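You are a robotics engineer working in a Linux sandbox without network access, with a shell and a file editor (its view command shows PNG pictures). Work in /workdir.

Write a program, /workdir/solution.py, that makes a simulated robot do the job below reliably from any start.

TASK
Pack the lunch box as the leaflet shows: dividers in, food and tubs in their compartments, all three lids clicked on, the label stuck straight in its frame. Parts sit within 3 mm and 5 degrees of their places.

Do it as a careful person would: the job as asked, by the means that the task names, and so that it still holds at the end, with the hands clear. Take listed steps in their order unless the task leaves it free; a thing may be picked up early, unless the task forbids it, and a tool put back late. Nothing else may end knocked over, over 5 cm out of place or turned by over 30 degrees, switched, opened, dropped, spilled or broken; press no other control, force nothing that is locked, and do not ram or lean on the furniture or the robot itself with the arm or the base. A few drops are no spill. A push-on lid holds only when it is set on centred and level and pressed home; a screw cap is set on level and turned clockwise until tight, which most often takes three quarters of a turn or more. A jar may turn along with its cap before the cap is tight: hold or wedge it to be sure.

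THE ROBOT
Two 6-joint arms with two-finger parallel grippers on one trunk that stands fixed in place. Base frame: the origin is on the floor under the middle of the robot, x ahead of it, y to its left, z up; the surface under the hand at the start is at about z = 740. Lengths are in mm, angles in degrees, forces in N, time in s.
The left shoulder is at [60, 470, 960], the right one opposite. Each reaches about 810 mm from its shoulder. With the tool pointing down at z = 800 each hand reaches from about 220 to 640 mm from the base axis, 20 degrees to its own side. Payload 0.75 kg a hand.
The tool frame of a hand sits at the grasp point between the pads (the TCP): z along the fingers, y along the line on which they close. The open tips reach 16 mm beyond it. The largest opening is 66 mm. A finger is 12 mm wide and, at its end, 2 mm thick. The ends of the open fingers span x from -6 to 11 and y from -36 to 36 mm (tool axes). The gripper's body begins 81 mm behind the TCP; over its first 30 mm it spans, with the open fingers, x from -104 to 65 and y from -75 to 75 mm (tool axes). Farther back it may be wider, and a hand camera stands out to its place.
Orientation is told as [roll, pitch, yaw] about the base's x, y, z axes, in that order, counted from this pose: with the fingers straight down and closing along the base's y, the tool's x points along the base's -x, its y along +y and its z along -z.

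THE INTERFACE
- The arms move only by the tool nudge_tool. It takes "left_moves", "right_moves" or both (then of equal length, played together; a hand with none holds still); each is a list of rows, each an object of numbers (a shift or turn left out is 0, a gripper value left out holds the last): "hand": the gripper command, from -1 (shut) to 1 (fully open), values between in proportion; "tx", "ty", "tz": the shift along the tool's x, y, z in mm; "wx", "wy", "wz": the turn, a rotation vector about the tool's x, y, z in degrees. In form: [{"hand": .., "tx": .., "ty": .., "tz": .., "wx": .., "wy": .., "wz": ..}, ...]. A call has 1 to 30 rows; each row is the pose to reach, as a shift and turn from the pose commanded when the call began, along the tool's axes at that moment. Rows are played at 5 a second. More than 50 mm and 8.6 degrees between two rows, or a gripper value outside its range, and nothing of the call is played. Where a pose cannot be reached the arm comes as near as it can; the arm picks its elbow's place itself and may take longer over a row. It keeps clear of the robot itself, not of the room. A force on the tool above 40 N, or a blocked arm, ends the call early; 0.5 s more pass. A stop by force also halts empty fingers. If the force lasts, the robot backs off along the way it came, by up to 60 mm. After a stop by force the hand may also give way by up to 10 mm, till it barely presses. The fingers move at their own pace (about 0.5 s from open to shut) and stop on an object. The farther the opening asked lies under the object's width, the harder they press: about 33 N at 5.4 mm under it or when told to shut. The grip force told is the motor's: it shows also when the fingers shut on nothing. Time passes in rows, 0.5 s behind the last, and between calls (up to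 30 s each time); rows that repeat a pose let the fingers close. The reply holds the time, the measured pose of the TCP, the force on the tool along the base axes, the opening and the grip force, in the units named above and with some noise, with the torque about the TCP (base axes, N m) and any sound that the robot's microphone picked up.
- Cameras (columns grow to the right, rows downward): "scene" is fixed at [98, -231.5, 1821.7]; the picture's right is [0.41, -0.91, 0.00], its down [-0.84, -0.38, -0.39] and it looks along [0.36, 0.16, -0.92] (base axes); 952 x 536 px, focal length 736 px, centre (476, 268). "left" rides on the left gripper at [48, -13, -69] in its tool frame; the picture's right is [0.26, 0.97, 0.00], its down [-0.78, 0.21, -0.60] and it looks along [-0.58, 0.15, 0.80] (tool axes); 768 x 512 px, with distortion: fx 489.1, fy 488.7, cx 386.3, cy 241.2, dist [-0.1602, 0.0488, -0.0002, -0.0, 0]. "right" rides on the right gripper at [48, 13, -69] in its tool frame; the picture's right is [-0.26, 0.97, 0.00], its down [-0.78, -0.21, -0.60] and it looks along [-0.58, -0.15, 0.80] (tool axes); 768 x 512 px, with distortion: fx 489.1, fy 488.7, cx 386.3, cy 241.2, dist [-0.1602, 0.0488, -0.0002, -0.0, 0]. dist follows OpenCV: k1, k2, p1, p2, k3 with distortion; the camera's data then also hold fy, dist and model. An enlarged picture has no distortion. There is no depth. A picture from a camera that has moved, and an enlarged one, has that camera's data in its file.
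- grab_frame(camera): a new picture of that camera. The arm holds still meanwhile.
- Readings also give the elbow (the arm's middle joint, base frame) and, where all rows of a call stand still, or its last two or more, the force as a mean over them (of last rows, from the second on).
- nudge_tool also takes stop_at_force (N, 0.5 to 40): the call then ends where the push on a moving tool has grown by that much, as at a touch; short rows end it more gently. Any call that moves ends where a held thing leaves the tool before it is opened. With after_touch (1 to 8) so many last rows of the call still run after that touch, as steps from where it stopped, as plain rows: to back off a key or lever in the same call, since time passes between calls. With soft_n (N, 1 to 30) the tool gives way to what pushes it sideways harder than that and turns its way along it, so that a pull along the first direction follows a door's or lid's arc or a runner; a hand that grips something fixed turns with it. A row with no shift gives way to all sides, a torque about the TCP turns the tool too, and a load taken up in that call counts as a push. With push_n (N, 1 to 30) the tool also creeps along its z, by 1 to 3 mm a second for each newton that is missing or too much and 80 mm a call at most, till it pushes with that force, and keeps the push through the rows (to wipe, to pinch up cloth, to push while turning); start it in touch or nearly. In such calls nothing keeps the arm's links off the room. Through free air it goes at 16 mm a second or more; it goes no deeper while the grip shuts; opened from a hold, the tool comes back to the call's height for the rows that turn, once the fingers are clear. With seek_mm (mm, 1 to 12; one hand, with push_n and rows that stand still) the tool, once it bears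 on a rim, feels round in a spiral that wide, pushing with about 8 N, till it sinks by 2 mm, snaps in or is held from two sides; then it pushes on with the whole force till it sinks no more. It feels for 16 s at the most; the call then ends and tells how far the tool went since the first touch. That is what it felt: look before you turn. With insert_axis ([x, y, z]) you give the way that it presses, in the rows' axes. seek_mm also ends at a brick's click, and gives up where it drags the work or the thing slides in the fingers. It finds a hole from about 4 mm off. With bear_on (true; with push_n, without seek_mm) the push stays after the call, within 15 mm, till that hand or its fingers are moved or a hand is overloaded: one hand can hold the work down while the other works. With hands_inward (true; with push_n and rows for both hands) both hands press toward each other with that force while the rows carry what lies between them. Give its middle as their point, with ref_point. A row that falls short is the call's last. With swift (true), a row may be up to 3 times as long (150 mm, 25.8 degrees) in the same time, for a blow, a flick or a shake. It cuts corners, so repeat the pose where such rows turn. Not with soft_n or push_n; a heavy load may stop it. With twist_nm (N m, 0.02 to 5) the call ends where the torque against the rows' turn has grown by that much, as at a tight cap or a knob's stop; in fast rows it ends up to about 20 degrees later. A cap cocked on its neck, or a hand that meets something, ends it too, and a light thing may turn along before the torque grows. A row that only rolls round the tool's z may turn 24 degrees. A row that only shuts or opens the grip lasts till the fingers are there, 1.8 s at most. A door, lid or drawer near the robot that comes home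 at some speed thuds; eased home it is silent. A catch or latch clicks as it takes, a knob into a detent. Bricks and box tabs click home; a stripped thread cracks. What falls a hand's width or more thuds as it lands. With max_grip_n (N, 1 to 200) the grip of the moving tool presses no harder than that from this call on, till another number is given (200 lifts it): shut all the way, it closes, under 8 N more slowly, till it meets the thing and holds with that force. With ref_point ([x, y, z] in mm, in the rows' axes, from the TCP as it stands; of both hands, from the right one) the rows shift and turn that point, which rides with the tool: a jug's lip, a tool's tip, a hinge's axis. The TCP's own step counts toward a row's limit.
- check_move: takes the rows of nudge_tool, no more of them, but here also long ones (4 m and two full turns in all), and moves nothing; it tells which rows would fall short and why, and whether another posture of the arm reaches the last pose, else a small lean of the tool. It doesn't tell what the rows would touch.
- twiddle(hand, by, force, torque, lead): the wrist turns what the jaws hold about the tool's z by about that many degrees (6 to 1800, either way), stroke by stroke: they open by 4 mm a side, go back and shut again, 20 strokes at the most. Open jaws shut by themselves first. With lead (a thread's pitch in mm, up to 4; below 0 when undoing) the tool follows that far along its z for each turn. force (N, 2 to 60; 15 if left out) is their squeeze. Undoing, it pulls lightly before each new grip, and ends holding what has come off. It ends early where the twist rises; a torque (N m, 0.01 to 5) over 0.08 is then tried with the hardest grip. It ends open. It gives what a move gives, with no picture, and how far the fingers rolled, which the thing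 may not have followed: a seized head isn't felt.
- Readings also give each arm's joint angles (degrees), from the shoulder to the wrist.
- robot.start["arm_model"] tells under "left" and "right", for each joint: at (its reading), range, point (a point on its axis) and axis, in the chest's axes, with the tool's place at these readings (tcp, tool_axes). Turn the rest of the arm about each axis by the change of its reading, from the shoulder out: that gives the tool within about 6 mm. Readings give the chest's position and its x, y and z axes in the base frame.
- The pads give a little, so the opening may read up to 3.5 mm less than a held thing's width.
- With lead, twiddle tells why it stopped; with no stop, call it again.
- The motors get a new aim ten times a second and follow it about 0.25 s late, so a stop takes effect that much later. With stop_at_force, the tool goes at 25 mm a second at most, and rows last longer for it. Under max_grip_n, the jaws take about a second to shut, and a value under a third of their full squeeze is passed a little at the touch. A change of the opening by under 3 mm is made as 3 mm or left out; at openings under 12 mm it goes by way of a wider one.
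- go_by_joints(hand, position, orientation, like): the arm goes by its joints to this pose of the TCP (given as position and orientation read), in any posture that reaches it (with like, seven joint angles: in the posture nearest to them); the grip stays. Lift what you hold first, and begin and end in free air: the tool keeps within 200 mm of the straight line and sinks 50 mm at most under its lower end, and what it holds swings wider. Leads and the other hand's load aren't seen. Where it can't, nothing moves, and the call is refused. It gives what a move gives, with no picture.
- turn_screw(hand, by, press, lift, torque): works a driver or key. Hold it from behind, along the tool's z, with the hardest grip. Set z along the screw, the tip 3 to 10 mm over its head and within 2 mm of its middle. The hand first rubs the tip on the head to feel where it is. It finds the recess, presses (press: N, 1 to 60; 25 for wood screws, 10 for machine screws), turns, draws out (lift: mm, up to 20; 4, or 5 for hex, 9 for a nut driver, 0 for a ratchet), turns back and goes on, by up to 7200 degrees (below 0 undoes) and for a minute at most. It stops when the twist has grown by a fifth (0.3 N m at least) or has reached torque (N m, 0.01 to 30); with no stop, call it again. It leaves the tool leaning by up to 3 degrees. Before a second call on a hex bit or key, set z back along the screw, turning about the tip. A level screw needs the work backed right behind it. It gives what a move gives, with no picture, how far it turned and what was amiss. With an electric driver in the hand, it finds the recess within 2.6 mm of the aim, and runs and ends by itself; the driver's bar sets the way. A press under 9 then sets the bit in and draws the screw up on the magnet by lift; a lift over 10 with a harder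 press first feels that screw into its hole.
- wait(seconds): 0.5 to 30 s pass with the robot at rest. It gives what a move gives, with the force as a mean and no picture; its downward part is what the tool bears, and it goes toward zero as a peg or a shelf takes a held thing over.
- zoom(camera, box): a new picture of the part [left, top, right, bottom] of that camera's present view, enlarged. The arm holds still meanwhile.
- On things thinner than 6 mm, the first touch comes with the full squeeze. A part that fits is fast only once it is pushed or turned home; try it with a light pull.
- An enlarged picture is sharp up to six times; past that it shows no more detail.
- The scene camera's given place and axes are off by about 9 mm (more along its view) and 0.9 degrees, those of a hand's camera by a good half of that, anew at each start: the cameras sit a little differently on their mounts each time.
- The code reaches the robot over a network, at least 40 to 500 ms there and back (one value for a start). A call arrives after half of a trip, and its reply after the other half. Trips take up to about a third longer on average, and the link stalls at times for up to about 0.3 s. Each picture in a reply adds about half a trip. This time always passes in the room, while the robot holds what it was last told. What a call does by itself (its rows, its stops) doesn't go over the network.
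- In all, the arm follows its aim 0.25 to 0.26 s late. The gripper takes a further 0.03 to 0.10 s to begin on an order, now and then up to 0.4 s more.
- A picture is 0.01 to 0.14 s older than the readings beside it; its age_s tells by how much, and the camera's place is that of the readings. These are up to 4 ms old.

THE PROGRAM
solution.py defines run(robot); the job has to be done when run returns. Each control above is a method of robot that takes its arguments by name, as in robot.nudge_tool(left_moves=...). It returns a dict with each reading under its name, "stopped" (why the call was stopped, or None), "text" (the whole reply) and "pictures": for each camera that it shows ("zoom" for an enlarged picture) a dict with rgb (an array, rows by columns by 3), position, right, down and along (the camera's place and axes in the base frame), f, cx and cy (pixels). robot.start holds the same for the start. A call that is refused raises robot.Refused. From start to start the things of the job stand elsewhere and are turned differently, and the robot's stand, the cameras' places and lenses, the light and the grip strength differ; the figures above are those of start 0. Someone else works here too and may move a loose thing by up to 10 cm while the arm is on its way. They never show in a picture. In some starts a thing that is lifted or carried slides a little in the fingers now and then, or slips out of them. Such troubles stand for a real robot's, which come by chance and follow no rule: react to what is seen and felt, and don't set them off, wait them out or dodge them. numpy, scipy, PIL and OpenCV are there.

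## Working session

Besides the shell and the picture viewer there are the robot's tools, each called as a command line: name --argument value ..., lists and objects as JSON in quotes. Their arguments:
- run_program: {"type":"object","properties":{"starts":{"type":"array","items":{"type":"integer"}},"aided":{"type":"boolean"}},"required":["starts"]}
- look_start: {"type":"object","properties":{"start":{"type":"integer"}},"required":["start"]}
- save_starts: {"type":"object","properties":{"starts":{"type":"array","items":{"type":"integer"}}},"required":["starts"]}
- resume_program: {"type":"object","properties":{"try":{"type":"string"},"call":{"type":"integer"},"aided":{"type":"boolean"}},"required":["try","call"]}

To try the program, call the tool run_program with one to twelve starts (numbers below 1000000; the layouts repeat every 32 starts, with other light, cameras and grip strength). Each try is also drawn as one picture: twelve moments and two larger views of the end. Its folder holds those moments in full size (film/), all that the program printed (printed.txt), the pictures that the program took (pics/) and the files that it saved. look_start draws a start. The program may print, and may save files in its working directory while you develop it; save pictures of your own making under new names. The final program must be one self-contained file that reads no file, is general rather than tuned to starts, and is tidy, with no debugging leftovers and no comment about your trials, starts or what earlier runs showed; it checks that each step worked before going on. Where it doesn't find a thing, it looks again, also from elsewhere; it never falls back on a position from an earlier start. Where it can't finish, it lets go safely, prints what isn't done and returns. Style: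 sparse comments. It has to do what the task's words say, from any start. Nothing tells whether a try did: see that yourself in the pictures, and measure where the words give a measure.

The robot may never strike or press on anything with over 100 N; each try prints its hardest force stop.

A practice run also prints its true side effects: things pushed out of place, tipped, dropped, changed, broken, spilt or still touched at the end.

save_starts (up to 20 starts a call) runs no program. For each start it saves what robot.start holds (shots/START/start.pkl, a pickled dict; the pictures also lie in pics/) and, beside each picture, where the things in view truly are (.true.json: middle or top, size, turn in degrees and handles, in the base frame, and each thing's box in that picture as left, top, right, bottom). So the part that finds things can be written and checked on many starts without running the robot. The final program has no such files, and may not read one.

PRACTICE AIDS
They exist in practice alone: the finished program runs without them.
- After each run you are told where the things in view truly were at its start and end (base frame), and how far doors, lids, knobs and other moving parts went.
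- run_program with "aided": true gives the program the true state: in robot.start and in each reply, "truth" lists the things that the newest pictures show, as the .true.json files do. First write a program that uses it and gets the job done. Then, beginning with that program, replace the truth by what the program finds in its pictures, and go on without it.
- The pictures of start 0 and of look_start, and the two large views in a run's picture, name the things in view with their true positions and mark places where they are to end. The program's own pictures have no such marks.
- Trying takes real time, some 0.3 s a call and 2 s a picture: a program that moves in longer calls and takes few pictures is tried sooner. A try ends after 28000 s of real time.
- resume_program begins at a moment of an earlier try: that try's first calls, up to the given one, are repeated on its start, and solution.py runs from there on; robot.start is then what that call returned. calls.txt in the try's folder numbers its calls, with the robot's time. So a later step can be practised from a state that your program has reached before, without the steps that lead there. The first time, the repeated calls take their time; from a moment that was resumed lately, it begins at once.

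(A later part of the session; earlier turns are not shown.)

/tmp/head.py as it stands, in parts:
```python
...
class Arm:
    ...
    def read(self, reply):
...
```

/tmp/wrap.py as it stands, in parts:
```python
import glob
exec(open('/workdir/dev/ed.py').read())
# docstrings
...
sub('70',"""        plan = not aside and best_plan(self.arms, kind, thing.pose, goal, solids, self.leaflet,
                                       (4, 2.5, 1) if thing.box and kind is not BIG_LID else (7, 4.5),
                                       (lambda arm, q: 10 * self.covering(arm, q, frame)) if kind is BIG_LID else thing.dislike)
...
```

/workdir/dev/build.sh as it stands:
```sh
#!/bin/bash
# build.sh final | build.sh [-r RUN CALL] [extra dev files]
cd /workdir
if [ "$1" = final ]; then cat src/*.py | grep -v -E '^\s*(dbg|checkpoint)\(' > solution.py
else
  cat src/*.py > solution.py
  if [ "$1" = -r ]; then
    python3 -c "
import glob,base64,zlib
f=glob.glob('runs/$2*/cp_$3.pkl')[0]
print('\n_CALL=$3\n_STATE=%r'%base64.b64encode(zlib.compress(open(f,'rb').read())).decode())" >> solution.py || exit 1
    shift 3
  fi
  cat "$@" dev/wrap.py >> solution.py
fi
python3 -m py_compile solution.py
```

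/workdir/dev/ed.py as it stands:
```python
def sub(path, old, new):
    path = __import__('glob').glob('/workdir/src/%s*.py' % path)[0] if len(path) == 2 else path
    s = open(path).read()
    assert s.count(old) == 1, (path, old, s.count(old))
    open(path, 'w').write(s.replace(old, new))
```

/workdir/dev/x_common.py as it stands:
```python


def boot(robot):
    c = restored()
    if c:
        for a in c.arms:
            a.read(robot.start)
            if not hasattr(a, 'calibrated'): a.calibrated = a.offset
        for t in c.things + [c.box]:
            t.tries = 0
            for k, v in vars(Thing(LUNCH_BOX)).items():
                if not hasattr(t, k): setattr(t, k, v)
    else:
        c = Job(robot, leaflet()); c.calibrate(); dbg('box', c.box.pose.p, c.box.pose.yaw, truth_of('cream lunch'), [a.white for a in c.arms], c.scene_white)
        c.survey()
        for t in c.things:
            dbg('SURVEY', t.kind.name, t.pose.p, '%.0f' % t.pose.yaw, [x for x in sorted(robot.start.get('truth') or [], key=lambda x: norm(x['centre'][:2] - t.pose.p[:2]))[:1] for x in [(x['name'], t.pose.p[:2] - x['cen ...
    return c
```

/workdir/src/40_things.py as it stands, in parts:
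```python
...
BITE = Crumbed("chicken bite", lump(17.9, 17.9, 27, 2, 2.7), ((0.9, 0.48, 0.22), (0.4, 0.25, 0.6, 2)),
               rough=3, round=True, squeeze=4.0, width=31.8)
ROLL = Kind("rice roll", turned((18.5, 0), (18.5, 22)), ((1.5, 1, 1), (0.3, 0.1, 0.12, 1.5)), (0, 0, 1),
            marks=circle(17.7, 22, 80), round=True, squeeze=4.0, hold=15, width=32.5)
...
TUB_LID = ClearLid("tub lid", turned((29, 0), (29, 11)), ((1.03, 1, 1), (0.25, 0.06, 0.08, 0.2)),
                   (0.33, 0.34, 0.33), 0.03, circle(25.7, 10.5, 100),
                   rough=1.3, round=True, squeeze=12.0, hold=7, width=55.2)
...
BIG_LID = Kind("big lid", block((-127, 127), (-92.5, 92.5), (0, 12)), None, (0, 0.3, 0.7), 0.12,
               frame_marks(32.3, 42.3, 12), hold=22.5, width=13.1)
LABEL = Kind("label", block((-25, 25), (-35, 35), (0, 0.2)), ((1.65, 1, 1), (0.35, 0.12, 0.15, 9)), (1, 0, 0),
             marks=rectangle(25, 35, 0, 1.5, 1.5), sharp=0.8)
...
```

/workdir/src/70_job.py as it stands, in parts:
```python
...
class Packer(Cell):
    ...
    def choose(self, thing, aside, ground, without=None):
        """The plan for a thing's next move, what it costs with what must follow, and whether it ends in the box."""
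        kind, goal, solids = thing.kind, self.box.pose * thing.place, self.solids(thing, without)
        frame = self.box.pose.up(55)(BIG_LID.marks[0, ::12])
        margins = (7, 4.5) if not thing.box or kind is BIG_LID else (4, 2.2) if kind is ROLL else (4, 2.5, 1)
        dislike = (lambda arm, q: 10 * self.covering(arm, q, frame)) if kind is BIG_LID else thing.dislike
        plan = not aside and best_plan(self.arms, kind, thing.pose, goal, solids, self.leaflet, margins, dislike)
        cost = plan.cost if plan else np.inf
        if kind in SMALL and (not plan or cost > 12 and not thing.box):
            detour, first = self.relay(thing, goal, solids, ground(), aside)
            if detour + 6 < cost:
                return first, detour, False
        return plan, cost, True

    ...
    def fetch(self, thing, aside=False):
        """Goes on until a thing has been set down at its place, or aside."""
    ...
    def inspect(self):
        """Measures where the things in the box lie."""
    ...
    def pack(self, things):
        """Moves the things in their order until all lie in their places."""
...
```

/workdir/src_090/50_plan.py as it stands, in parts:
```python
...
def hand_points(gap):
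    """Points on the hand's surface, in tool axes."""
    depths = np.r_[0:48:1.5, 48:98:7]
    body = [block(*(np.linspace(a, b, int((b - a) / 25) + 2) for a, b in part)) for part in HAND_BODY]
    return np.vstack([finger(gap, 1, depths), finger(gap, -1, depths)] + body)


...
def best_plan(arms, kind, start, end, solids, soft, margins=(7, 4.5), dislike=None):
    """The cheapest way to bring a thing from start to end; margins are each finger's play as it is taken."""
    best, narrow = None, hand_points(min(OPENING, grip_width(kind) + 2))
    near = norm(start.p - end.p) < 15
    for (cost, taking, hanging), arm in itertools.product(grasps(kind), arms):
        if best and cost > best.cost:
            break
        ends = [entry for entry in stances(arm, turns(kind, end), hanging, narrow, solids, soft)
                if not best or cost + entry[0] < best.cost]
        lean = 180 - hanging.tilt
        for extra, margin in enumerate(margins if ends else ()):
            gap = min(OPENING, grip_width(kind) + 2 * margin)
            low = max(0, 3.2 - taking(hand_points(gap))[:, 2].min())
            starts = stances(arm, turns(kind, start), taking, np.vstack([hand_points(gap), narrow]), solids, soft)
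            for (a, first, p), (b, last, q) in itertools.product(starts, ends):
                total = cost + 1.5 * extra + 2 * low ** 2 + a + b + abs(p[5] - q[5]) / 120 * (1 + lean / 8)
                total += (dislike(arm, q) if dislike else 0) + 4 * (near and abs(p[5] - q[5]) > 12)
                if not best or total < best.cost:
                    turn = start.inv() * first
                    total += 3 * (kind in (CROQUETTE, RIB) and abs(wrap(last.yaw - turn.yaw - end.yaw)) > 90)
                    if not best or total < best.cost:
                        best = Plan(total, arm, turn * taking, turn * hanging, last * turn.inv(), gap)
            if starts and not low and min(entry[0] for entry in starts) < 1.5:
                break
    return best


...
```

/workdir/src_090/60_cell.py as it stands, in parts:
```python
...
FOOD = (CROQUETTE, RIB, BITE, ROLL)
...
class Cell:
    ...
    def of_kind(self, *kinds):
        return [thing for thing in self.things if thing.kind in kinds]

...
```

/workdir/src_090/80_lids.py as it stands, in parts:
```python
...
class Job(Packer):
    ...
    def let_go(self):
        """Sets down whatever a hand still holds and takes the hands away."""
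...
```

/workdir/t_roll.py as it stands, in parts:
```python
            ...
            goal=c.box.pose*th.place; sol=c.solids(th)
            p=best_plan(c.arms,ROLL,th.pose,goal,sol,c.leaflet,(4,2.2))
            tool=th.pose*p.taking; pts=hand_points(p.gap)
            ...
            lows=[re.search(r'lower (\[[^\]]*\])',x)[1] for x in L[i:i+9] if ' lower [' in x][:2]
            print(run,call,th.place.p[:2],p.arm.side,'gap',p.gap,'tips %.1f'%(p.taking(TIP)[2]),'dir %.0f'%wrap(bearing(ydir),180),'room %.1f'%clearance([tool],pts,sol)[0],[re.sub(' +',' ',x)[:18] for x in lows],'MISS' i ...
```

```bash
cd /workdir && python3 - <<'EOF'
exec(open('dev/ed.py').read())
sub('70','''        margins = (7, 4.5) if not thing.box or kind is BIG_LID else (4, 2.2) if kind is ROLL else (4, 2.5, 1)
''','''        margins = (4, 2.3, 1) if thing.box and kind is not BIG_LID else (7, 4.5)
''')
sub('70','(4, 2.3, 1)','(4, 2.5, 1)')
sub('50','''            low = max(0, 3.2 - taking(hand_points(gap))[:, 2].min())
''','''            low = max(0, 3.2 - taking(hand_points(gap))[:, 2].min())
            # Fingers with little play catch on a roll's flat top.
            tight = 1.5 * extra + 7 * (kind is ROLL and margin < 2)
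''')
sub('50','total = cost + 1.5 * extra + 2 * low ** 2','total = cost + tight + 2 * low ** 2')
EOF
sed -i 's/(4,2.2))/(4,2.5,1))/; s/,p.arm.side,/,p.arm.side,"cost %.0f"%p.cost,/' t_roll.py && dev/build.sh dev/x_common.py dev/x_all.py && timeout 500 python3 t_roll.py | cut -c1-110; ls runs/093_start356/cp_* | tr '\n' ' '; cat dev/x_all.py; sed -n 1,61p dev/wrap.py
```

```text
075_start161 709 [-80. -63.] right cost 10 gap 41.0 tips 15.3 dir 0 room 2.0 ['[ 0.15 -0.03 -1.24', '[-0.3 -0.
075_start161 1421 [-80. -23.] left cost 19 gap 41.0 tips 15.3 dir 0 room -0.2 ['[-0.74 -1.12 -1.66', '[-0.3 0.
075_start161 1441 [-80. -23.] left cost 20 gap 41.0 tips 15.3 dir 0 room -0.3 ['[ 0.28 -0.44 0.19 ', '[-0.37 0
075_start164 585 [-80. -23.] right cost 11 gap 41.0 tips 15.3 dir 0 room 1.7 ['[ 0.7 0.32 -0.14 0', '[ 0.24 -0
075_start164 610 [-80. -23.] right cost 7 gap 41.0 tips 12.8 dir 0 room 2.2 ['[ 0.82 0.08 -0.67 ', '[ 0.35 0.6
075_start166 475 [-80. -23.] right cost 6 gap 41.0 tips 12.8 dir 0 room 2.8 ['[-0.15 -0.09 -1.5 ', '[ 0.13 -0.
075_start167 459 [-80. -63.] left cost 7 gap 41.0 tips 12.8 dir 0 room 2.3 ['[-0.89 1.04 -1.74 ', '[-1.53 -4.8
075_start167 469 [-80. -63.] left cost 11 gap 41.0 tips 15.3 dir 0 room 1.6 ['[ 0.06 -0.57 -0.98', '[-0.6 -0.1
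075_start167 527 [-80. -23.] left cost 8 gap 41.0 tips 12.8 dir 0 room 2.7 ['[ 0.65 -1.07 0.1 -', '[ 0.47 -0.6
076_start161 619 [-80. -63.] right cost 7 gap 41.0 tips 12.8 dir 0 room 2.2 ['[-1.74 0.54 0.22 -', '[-0.11 0.8
076_start170 451 [-80. -63.] left cost 10 gap 41.0 tips 15.5 dir 0 room 2.7 ['[ 0.94 -0.77 0.19 ', '[ 0.38 0.3
080_start417 477 [-81.  -23.5] right cost 6 gap 41.0 tips 12.8 dir 0 room 3.0 ['[ 0.95 1.27 0.04 0', '[ 1.61 2
090_start334 531 [-81.  -63.5] right cost 38 gap 41.0 tips 15.8 dir 0 room -0.0 ['[ 0.27 -0.18 0.43 ', '[-0.45
090_start336 427 [-81.  -63.5] right cost 9 gap 41.0 tips 15.3 dir 0 room 2.2 ['[-0.55 0.68 -0.13 ', '[ 1.26 1
090_start337 439 [-81.  -23.5] right cost 5 gap 41.0 tips 12.8 dir 0 room 3.4 ['[ 0.7 2.1 0.08 -0.', '[-0.68 -
093_start348 461 [-81.  -23.5] right cost 7 gap 41.0 tips 15.3 dir 0 room 3.3 ['[ 1.38 0.76 0.4 0.', '[ 1.76 -
093_start349 460 [-81.  -63.5] right cost 6 gap 41.0 tips 15.3 dir 0 room 3.9 ['[-0.9 1.05 -0.49 -', '[-0.94 0
093_start350 427 [-81.  -23.5] right cost 5 gap 41.0 tips 12.8 dir 0 room 3.4 ['[ 0.99 -0.44 -0.39', '[ 0.85 0
093_start353 524 [-81.  -63.5] right cost 6 gap 41.0 tips 15.3 dir 0 room 3.8 ['[-0.58 -0.18 -2.23', '[-1.04 -
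093_start353 569 [-81.  -23.5] right cost 12 gap 41.0 tips 15.3 dir 0 room 1.4 ['[ 1.17 1.02 0.86 0', '[-1.5 0
093_start356 427 [-81.  -63.5] right cost 7 gap 41.0 tips 12.8 dir 0 room 3.1 ['[-1.03 0.6 -0.69 -', '[-0.56 -
093_start356 485 [-81.  -23.5] right cost 6 gap 41.0 tips 12.8 dir 0 room 3.1 ['[ 0.59 1.13 -0.23 ', '[ 0.6 1.
093_start356 495 [-81.  -23.5] right cost 7 gap 41.0 tips 15.3 dir 0 room 3.2 ['[ 1.15 1.83 0.59 -', '[ 0.74 1
093_start356 504 [-81.  -23.5] right cost 7 gap 41.0 tips 15.3 dir 0 room 3.4 ['[ 0.27 1.06 -0.07 ', '[ 0.5 2.
runs/093_start356/cp_131.pkl runs/093_start356/cp_137.pkl runs/093_start356/cp_172.pkl runs/093_start356/cp_209.pkl runs/093_start356/cp_229.pkl runs/093_start356/cp_256.pkl runs/093_start356/cp_270.pkl runs/093_start356/cp_300.pkl runs/093_start356/cp_317.pkl runs/093_start356/cp_341.pkl runs/093_start356/cp_357.pkl runs/093_start356/cp_381.pkl runs/093_start356/cp_402.pkl runs/093_start356/cp_427.pkl runs/093_start356/cp_458.pkl runs/093_start356/cp_485.pkl runs/093_start356/cp_495.pkl runs/093_start356/cp_504.pkl runs/093_start356/cp_515.pkl runs/093_start356/cp_530.pkl runs/093_start356/cp_558.pkl runs/093_start356/cp_582.pkl runs/093_start356/cp_597.pkl runs/093_start356/cp_62.pkl runs/093_start356/cp_654.pkl runs/093_start356/cp_671.pkl runs/093_start356/cp_709.pkl runs/093_start356/cp_747.pkl runs/093_start356/cp_97.pkl 

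def run(robot):
    c = boot(robot)
    try:
        contents = [t for t in c.things if t.kind not in (TUB_LID, BIG_LID, LABEL)]
        if c.box.kind is LUNCH_BOX:
            c.pack(contents)
            for tub in c.of_kind(RADISH, SAUCE): c.cap(tub, contents)
            c.make_room(contents); c.close()
        c.stick()
        print('DONE')
    except (Failed, robot.Refused) as reason:
        print('FAILED', reason); _tb.print_exc(file=_sys.stdout); c.let_go()


import pickle as _pickle, sys as _sys, traceback as _tb, time as _time, io as _io, base64 as _b64, zlib as _zlib
np.set_printoptions(precision=2, suppress=True, linewidth=220)
_R = [None]
def dbg(*a):
    print('[%d]' % getattr(_R[0], 'n', 0), *a)
def truth_of(word, near=None):
    ts = [t for t in (getattr(_R[0], 'truth', None) or []) if word in t['name']]
    if near is not None: ts = sorted(ts, key=lambda t: norm(np.array(t['centre'][:2]) - near[:2]))[:1]
    return [(t['centre'], t['yaw'], t['tilt']) for t in ts]
class _P(_pickle.Pickler):
    def persistent_id(s, o):
        if o is _R[0]: return 'robot'
        if isinstance(o, (type, Kind)):
            for k, v in list(globals().items()):
                if v is o and not k.startswith('_'): return 'g:' + k
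        if isinstance(o, np.ndarray) and o.size > 20000: return 'z:' + repr(o.shape)
        if isinstance(o, dict) and 'pictures' in o: return 'reply'
class _U(_pickle.Unpickler):
    def persistent_load(s, i):
        return _R[0] if i == 'robot' else _R[0].start if i == 'reply' else globals()[i[2:]] if i[0] == 'g' else np.zeros(eval(i[2:]), np.uint8)
def checkpoint(state):
    with open('cp_%d.pkl' % _R[0].n, 'wb') as f: _P(f).dump(state)
    print('== checkpoint', _R[0].n, 't', getattr(_R[0], 't', 0))
def restored():
    s = globals().get('_STATE')
    if s: _R[0].n = _CALL
    return s and _U(_io.BytesIO(_zlib.decompress(_b64.b64decode(s)))).load()
class _Log:
    def __init__(s, robot):
        s._r = robot; s.start = robot.start; s.Refused = robot.Refused; s.n = 0; s.truth = robot.start.get('truth'); s.t = 0
        s._f = open('log.pkl', 'wb'); s._put('start', {}, robot.start)
    def _put(s, name, kw, r):
        r = dict(r); r['pictures'] = {c: {k: v for k, v in p.items() if k != 'rgb'} for c, p in r.get('pictures', {}).items()}
        _pickle.dump((name, kw, r), s._f); s._f.flush()
    def __getattr__(s, name):
        def call(**kw):
            try: r = getattr(s._r, name)(**kw)
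            except s.Refused as e: print('   <refused>', name, e, kw if name[0] == 'g' else ''); raise
            s._put(name, kw, r); s.n += 1; s.t = r.get('time_s', s.t)
            if r.get('pictures') and 'truth' in r: s.truth = r['truth']
            if r.get('stopped') or r.get('heard') or 'out of reach' in r['text']:
                print('   <call %d t=%s>' % (s.n, r.get('time_s')), r.get('stopped'), [l for l in r['text'].split('\n') if 'heard' in l or 'out of reach' in l])
            return r
        return call
_glance, _scene = Cell.glance, Cell.scene
def _keep(v):
    with open('views.pkl', 'ab') as f: _pickle.dump((_R[0].n, v.pose.p, v.pose.R, np.packbits(v.hidden), v.white), f)
    return v
Cell.glance = lambda s, *a: _keep(_glance(s, *a))
Cell.scene = lambda s, *a: _keep(_scene(s, *a))
_run = run
def run(robot):
    out = _sys.stdout; _sys.stdout = open('dev.txt', 'w', buffering=1); t0 = _time.time()
    try:
        _R[0] = _Log(robot); _run(_R[0])
    except Exception:
        _tb.print_exc(file=_sys.stdout); print(_tb.format_exc()[-300:], file=out)
    finally:
        print('real %.0f s, cpu %.0f s, sim %s' % (_time.time() - t0, _time.process_time(), _R[0].t)); _sys.stdout = out
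```

```bash
cd /workdir && cat dev/x_common.py && cat > dev/x_regrip.py <<'EOF'

def run(robot):
    c = boot(robot)
    try:
        contents = [t for t in c.things if t.kind not in (TUB_LID, BIG_LID, LABEL)]
        rolls = c.of_kind(ROLL)
        for k in range(10):
            t = rolls[(k + 1) % 2]; t.tries = 0
            c.fetch(t); c.inspect()
        c.pack(contents)
        for t in [t for t in contents if t.kind in FOOD][::-1]:
            if t.kind is BITE and t is not c.of_kind(BITE)[-1]: continue
            t.tries = 0
            c.fetch(t); c.inspect()
        c.pack(contents)
        print('DONE')
    except (Failed, robot.Refused) as reason:
        print('FAILED', reason); _tb.print_exc(file=_sys.stdout); c.let_go()
EOF
dev/build.sh -r 093_start356 485 dev/x_common.py dev/x_regrip.py
```

```text
def boot(robot):
    c = restored()
    if c:
        for a in c.arms:
            a.read(robot.start)
            if not hasattr(a, 'calibrated'): a.calibrated = a.offset
        for t in c.things + [c.box]:
            t.tries = 0
            for k, v in vars(Thing(LUNCH_BOX)).items():
                if not hasattr(t, k): setattr(t, k, v)
    else:
        c = Job(robot, leaflet()); c.calibrate(); dbg('box', c.box.pose.p, c.box.pose.yaw, truth_of('cream lunch'), [a.white for a in c.arms], c.scene_white)
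        c.survey()
        for t in c.things:
            dbg('SURVEY', t.kind.name, t.pose.p, '%.0f' % t.pose.yaw, [x for x in sorted(robot.start.get('truth') or [], key=lambda x: norm(x['centre'][:2] - t.pose.p[:2]))[:1] for x in [(x['name'], t.pose.p[:2] - x['centre'][:2])]])
    return c
```

resume_program --try "093_start356" --call 485 --aided true

```text
start 356: the program ran to its end; ended at 1987 s after 406 calls; force stops 0; side effects: none; picture: runs/104_start356/film.png
truly, at the start (base frame, mm): cream lunch box middle [316.0, -143.0, 765.0], turned -82.0 degrees; long divider middle [538.0, -154.0, 766.0], turned -100.0 degrees; short divider middle [470.0, -141.0, 766.0], turned -100.0 degrees; short divider middle [504.0, -147.0, 766.0], turned -100.0 degrees; small croquette middle [317.0, 264.0, 759.0], turned -92.0 degrees; glazed rib middle [315.0, 164.0, 758.0], turned -92.0 degrees; rice roll slice middle [311.0, 69.0, 755.0], turned -92.0 degrees; rice roll slice middle [235.0, 71.0, 755.0], turned -92.0 degrees; chicken bite middle [240.0, 271.0, 758.0], turned -92.0 degrees; chicken bite middle [238.0, 204.0, 758.0], turned -92.0 degrees; chicken bite middle [236.0, 137.0, 758.0], turned -92.0 degrees; radish tub middle [460.0, 238.0, 755.0], turned -2.0 degrees; sauce tub middle [415.0, 39.0, 755.0], turned -176.0 degrees; lunch box label middle [455.0, -418.0, 815.0], turned -97.0 degrees; round tub lid middle [500.0, 58.0, 745.0], turned -180.0 degrees; round tub lid middle [572.0, 284.0, 745.0], turned 103.0 degrees
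truly, at the end (base frame, mm): cream lunch box middle [313.0, -137.0, 765.0], turned -81.0 degrees; long divider middle [313.0, -137.0, 764.0], turned -81.0 degrees; short divider middle [320.0, -176.0, 764.0], turned -171.0 degrees; short divider middle [307.0, -96.0, 764.0], turned -171.0 degrees; small croquette middle [344.0, -49.0, 759.0], turned -81.0 degrees; glazed rib middle [356.0, -128.0, 758.0], turned -80.0 degrees; rice roll slice middle [237.0, -67.0, 755.0], turned -108.0 degrees; rice roll slice middle [278.0, -59.0, 755.0], turned -90.0 degrees; chicken bite middle [390.0, -225.0, 758.0], turned -169.0 degrees; chicken bite middle [383.0, -187.0, 758.0], turned -143.0 degrees; chicken bite middle [352.0, -211.0, 758.0], turned -67.0 degrees; radish tub middle [269.0, -143.0, 759.0], turned -38.0 degrees; sauce tub middle [282.0, -223.0, 759.0], turned -107.0 degrees; lunch box label middle [455.0, -418.0, 815.0], turned -97.0 degrees; round tub lid middle [500.0, 58.0, 745.0], turned -180.0 degrees; round tub lid middle [572.0, 284.0, 745.0], turned 103.0 degrees
```

```bash
cd /workdir && grep -E "aimed|lower|grip \[|mishap|boxed|relay|DONE|FAILED|real|call" runs/104_start356/dev.txt | cut -c1-130 | sed -E 's/ +/ /g' | awk '/boxed|relay/{print ""; printf "%s", substr($0,1,40); n=0; next} /aimed/{printf " | %s", $0; n=1; next} /lower/{if(n==1){last=$0}; next} /grip/{printf " | %s | %s", substr(last,1,40), $0; n=0; next} {printf " || %s", $0}' | cut -c1-260; echo; grep "lies rice" runs/104_start356/dev.txt | cut -c1-100 | head -24
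```

```text
[485] rice roll right boxed cost 5.8 lea | [492] aimed [ 0.47 0.05 -0.47 0.03 -0.16 0.05] 41.0 | [493] lower [-1.05 -1.47 -2.41 -0.39 0.2 | [497] grip [-0.1 0.72 0.36 0.14 0.01 -0.43] width 33.3 force 1.8
[503] rice roll right boxed cost 7.8 lea | [508] aimed [-0.09 -0.11 -0.5 -0.03 -0.02 -0.01] 41.0 | [509] lower [ 0.25 -0.71 -0.11 -0.25 -0. | [511] grip [ 0.34 -1.04 -0.23 -0.34 -0.25 0.19] width 30.0 force 0.8
[524] rice roll right boxed cost 5.3 lea | [534] aimed [-0.41 0.49 -0.1 0.11 -0.23 -0.06] 41.0 | [535] lower [ 0.14 1.03 0.23 0.36 -0.15  | [538] grip [-1.41 -1.7 -0.02 -0.4 0.25 -0.14] width 31.0 force 3.6
[545] rice roll right boxed cost 7.0 lea | [553] aimed [-0.13 0.3 0.36 -0.04 -0.14 -0.05] 41.0 | [555] lower [-0. 0.43 -0.52 0.13 -0.1 0. | [557] grip [-0.96 -0.3 -0.18 -0.01 0.19 0.25] width 31.0 force 6.5
[568] rice roll right boxed cost 7.7 lea | [582] aimed [ 0.03 -0.73 -0.47 0.18 0.18 -0.13] 41.0 | [583] lower [ 0.09 -1.3 -1.05 -0.28 0.26 | [586] grip [ 0.14 0.84 -0.3 -0.04 -0. -0.01] width 31.0 force 11.1
[603] rice roll right boxed cost 7.9 lea | [608] aimed [ 0.37 0.32 0.24 0.14 -0.15 -0.25] 41.0 | [610] lower [ 0.62 -0.6 -0.66 -0.2 -0.27 | [612] grip [ 0.28 -1.35 -0.53 -0.32 -0.09 -0.15] width 30.4 force 0.9
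[619] rice roll right boxed cost 5.8 lea | [631] aimed [-0.18 -0.33 0.39 0. -0.07 0.05] 41.0 | [633] lower [ 0.32 1.29 0.11 0.36 -0.08  | [636] grip [-1.12 0.07 -0.64 0.19 0.3 -0.54] width 33.3 force 2.9
[645] rice roll right boxed cost 6.5 lea | [657] aimed [-0.24 0.44 -0.24 -0.25 -0.2 -0.06] 41.0 | [658] lower [-0.53 0.1 0.08 0. -0.14 -0. | [660] grip [-0.14 -0.31 -0.12 -0.09 -0.15 -0.06] width 33.7 force 2.7
[673] rice roll right boxed cost 8.9 lea | [683] aimed [-0.46 0.3 -0.8 0.23 -0.2 -0.12] 41.0 | [684] lower [-1.04 -1.5 -1.72 -0.28 0.27 | [688] grip [ 0.37 -0.26 0.32 -0.13 -0.1 -0.3 ] width 32.3 force 6.9
[694] rice roll right boxed cost 7.1 lea | [702] aimed [ 0.19 -0.53 -0.18 -0.06 0.13 0.08] 41.0 | [703] lower [-0.08 -0.08 0.17 0.03 -0.23 | [708] grip [-1.49 -1.59 0.03 -0.44 0.21 -0.22] width 33.7 force 2.7
[717] radish tub left relay cost 0.0 lea | [703] lower [-0.08 -0.08 0.17 0.03 -0.23 | [724] grip [-0.66 0.29 -1.34 0.02 0.26 0.07] width 47.2 force 8.6
[731] radish tub right boxed cost 7.1 le | [703] lower [-0.08 -0.08 0.17 0.03 -0.23 | [738] grip [ 0.94 -0.26 -0.81 -0.24 -0. 0.18] width 48.2 force 7.6
[756] sauce tub right boxed cost 10.8 le | [703] lower [-0.08 -0.08 0.17 0.03 -0.23 | [767] grip [ 1.48 -0.18 2.01 -0.32 -0.65 -0. ] width 48.2 force 5.5
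[781] rice roll right boxed cost 6.4 lea | [790] aimed [ 0.43 -0.31 -0.71 -0.35 0.27 0.06] 41.0 | [791] lower [ 0.28 -0.05 -1.04 -0.29 0.0 | [793] grip [ 0.68 -0.18 -1.26 -0.37 -0.1 -0.25] width 30.7 force 11.0
[805] rice roll right boxed cost 8.6 lea | [811] aimed [-0.53 0.14 0.01 0.24 -0.1 -0.08] 41.0 | [813] lower [-0.37 -1.67 -0.82 -0.35 0.2 | [817] grip [-0.99 -0.48 0.12 -0.29 0.57 -0.15] width 31.7 force 6.9
[827] chicken bite right boxed cost 5.1  | [833] aimed [ 0.51 -0.18 -0.48 0.14 0.27 -0.28] 36.3 | [835] lower [ 0.35 -1.97 -1.09 -0.26 0.0 | [839] grip [-0.97 -0.27 -0.51 -0.45 0.1 0.48] width 30.7 force 3.2
[849] rib right boxed cost 3.3 lean 0 [  | [859] aimed [-0. 0.27 0.56 0.31 0.54 -0.35] 43.5 | [861] lower [-0.4 0.61 -0.59 -0.04 0.2 - | [865] grip [-1.37 0.7 -0.53 0.2 0.55 -0.41] width 36.0 force 4.1
[873] croquette right boxed cost 11.7 le | [881] aimed [-0.42 0.33 -0.4 0.31 0.02 -0. ] 47.7 | [883] lower [-0.1 -0.8 -1.39 -0.17 0.09  | [885] grip [-0.23 -1.09 -1.28 -0.28 0.17 -0.12] width 43.2 force 3.3 || DONE || real 588 s, cpu 44 s, sim 1985.5

[503]    lies rice roll True [0.26 0.83] 60.0 ('true', array([0.1, 0.4, 0. ]), -27, 0)
[503]    lies rice roll True [ 1.18 -0.02] 75.0 ('true', array([ 1.3, -0.3,  0. ]), -8, 0)
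[524]    lies rice roll True [ 0.78 -0.62] 60.0 ('true', array([ 0.9, -0.7,  0. ]), -27, 0)
[524]    lies rice roll True [ 1.18 -0.03] 75.0 ('true', array([ 1.3, -0.3,  0. ]), -8, 0)
[545]    lies rice roll True [ 0.78 -0.61] 60.0 ('true', array([ 0.9, -0.7,  0. ]), -27, 0)
[545]    lies rice roll True [-0.4  -0.05] 75.0 ('true', array([-0.7,  0. ,  0. ]), -7, 0)
[568]    lies rice roll True [ 2.23 -0.89] 60.0 ('true', array([ 1.9, -0.9,  0. ]), -27, 0)
[568]    lies rice roll True [-0.39 -0.05] 75.0 ('true', array([-0.7,  0. ,  0. ]), -7, 0)
[603]    lies rice roll True [ 2.22 -0.84] 60.0 ('true', array([ 1.9, -0.9,  0. ]), -27, 0)
[603]    lies rice roll True [ 1.45 -1.6 ] 75.0 ('true', array([ 1. , -2.3,  0. ]), -8, 0)
[619]    lies rice roll True [ 1.12 -0.76] 60.0 ('true', array([ 0.9, -0.8,  0. ]), -27, 0)
[619]    lies rice roll True [ 1.46 -1.65] 75.0 ('true', array([ 1. , -2.3,  0. ]), -8, 0)
[645]    lies rice roll True [ 1.11 -0.75] 60.0 ('true', array([ 0.9, -0.8,  0. ]), -27, 0)
[645]    lies rice roll True [-0.94  0.1 ] 75.0 ('true', array([-1.7,  0.2,  0. ]), -9, 0)
[673]    lies rice roll True [0.75 0.14] 60.0 ('true', array([1.1, 0.2, 0. ]), -26, 0)
[673]    lies rice roll True [-0.93  0.1 ] 75.0 ('true', array([-1.7,  0.2,  0. ]), -9, 0)
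[694]    lies rice roll True [0.75 0.14] 60.0 ('true', array([1.1, 0.2, 0. ]), -26, 0)
[694]    lies rice roll True [0.47 0.32] 75.0 ('true', array([ 0.3, -0.1,  0. ]), -9, 0)
[715]    lies rice roll True [-0.29 -0.78] 60.0 ('true', array([-0. , -0.6,  0. ]), -27, 0)
[715]    lies rice roll True [0.47 0.32] 75.0 ('true', array([ 0.3, -0.1,  0. ]), -9, 0)
[755]    lies rice roll True [-0.29 -0.74] 60.0 ('true', array([-0. , -0.6,  0. ]), -27, 0)
[755]    lies rice roll True [0.5  0.38] 75.0 ('true', array([ 0.3, -0.1,  0. ]), -9, 0)
[781]    lies rice roll True [-0.28 -0.77] 60.0 ('true', array([-0. , -0.6,  0. ]), -27, 0)
[781]    lies rice roll True [0.48 0.33] 75.0 ('true', array([ 0.3, -0.2,  0. ]), -9, 0)
```

```bash
cd /workdir && dev/build.sh final && python3 dev/lint.py 120; cp solution.py final_105.py; diff final_092.py solution.py; wc -l solution.py
```

```text
undefined set()
2697 lines; long: [] over120: 0
1360a1361,1362
>             # Fingers with little play catch on a roll's flat top.
>             tight = 1.5 * extra + 7 * (kind is ROLL and margin < 2)
1363c1365
<                 total = cost + 1.5 * extra + 2 * low ** 2 + a + b + abs(p[5] - q[5]) / 120 * (1 + lean / 8)
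---
>                 total = cost + tight + 2 * low ** 2 + a + b + abs(p[5] - q[5]) / 120 * (1 + lean / 8)
1897c1899,1906
<         self.lower(arm, tool, 14 if thing.box else 45, 4.5 if kind in SMALL or thing.box else 7.5)
---
>         lag = 4.5 if kind in SMALL or thing.box else 7.5
>         if thing.box and kind in FOOD:
>             # In the box the fingers have little play, so they are aimed once more just over the food.
>             above = tool.shifted((above.p - tool.p) * (kind.height - kind.hold + 9) / height)
>             self.lower(arm, above, 14)
>             arm.settle(above, 0.6, PAD, 1.5, 1.5, 5)
>             lag = lag if thing.falls else 2.8
>         self.lower(arm, tool, 14 if thing.box else 45, lag)
2322c2331
<             thing.limit = 1.7 + 0.25 * thing.placings
---
>             thing.limit = max(1.7 + 0.25 * thing.placings, 2.1 * (thing.kind is ROLL))
2696 solution.py
```

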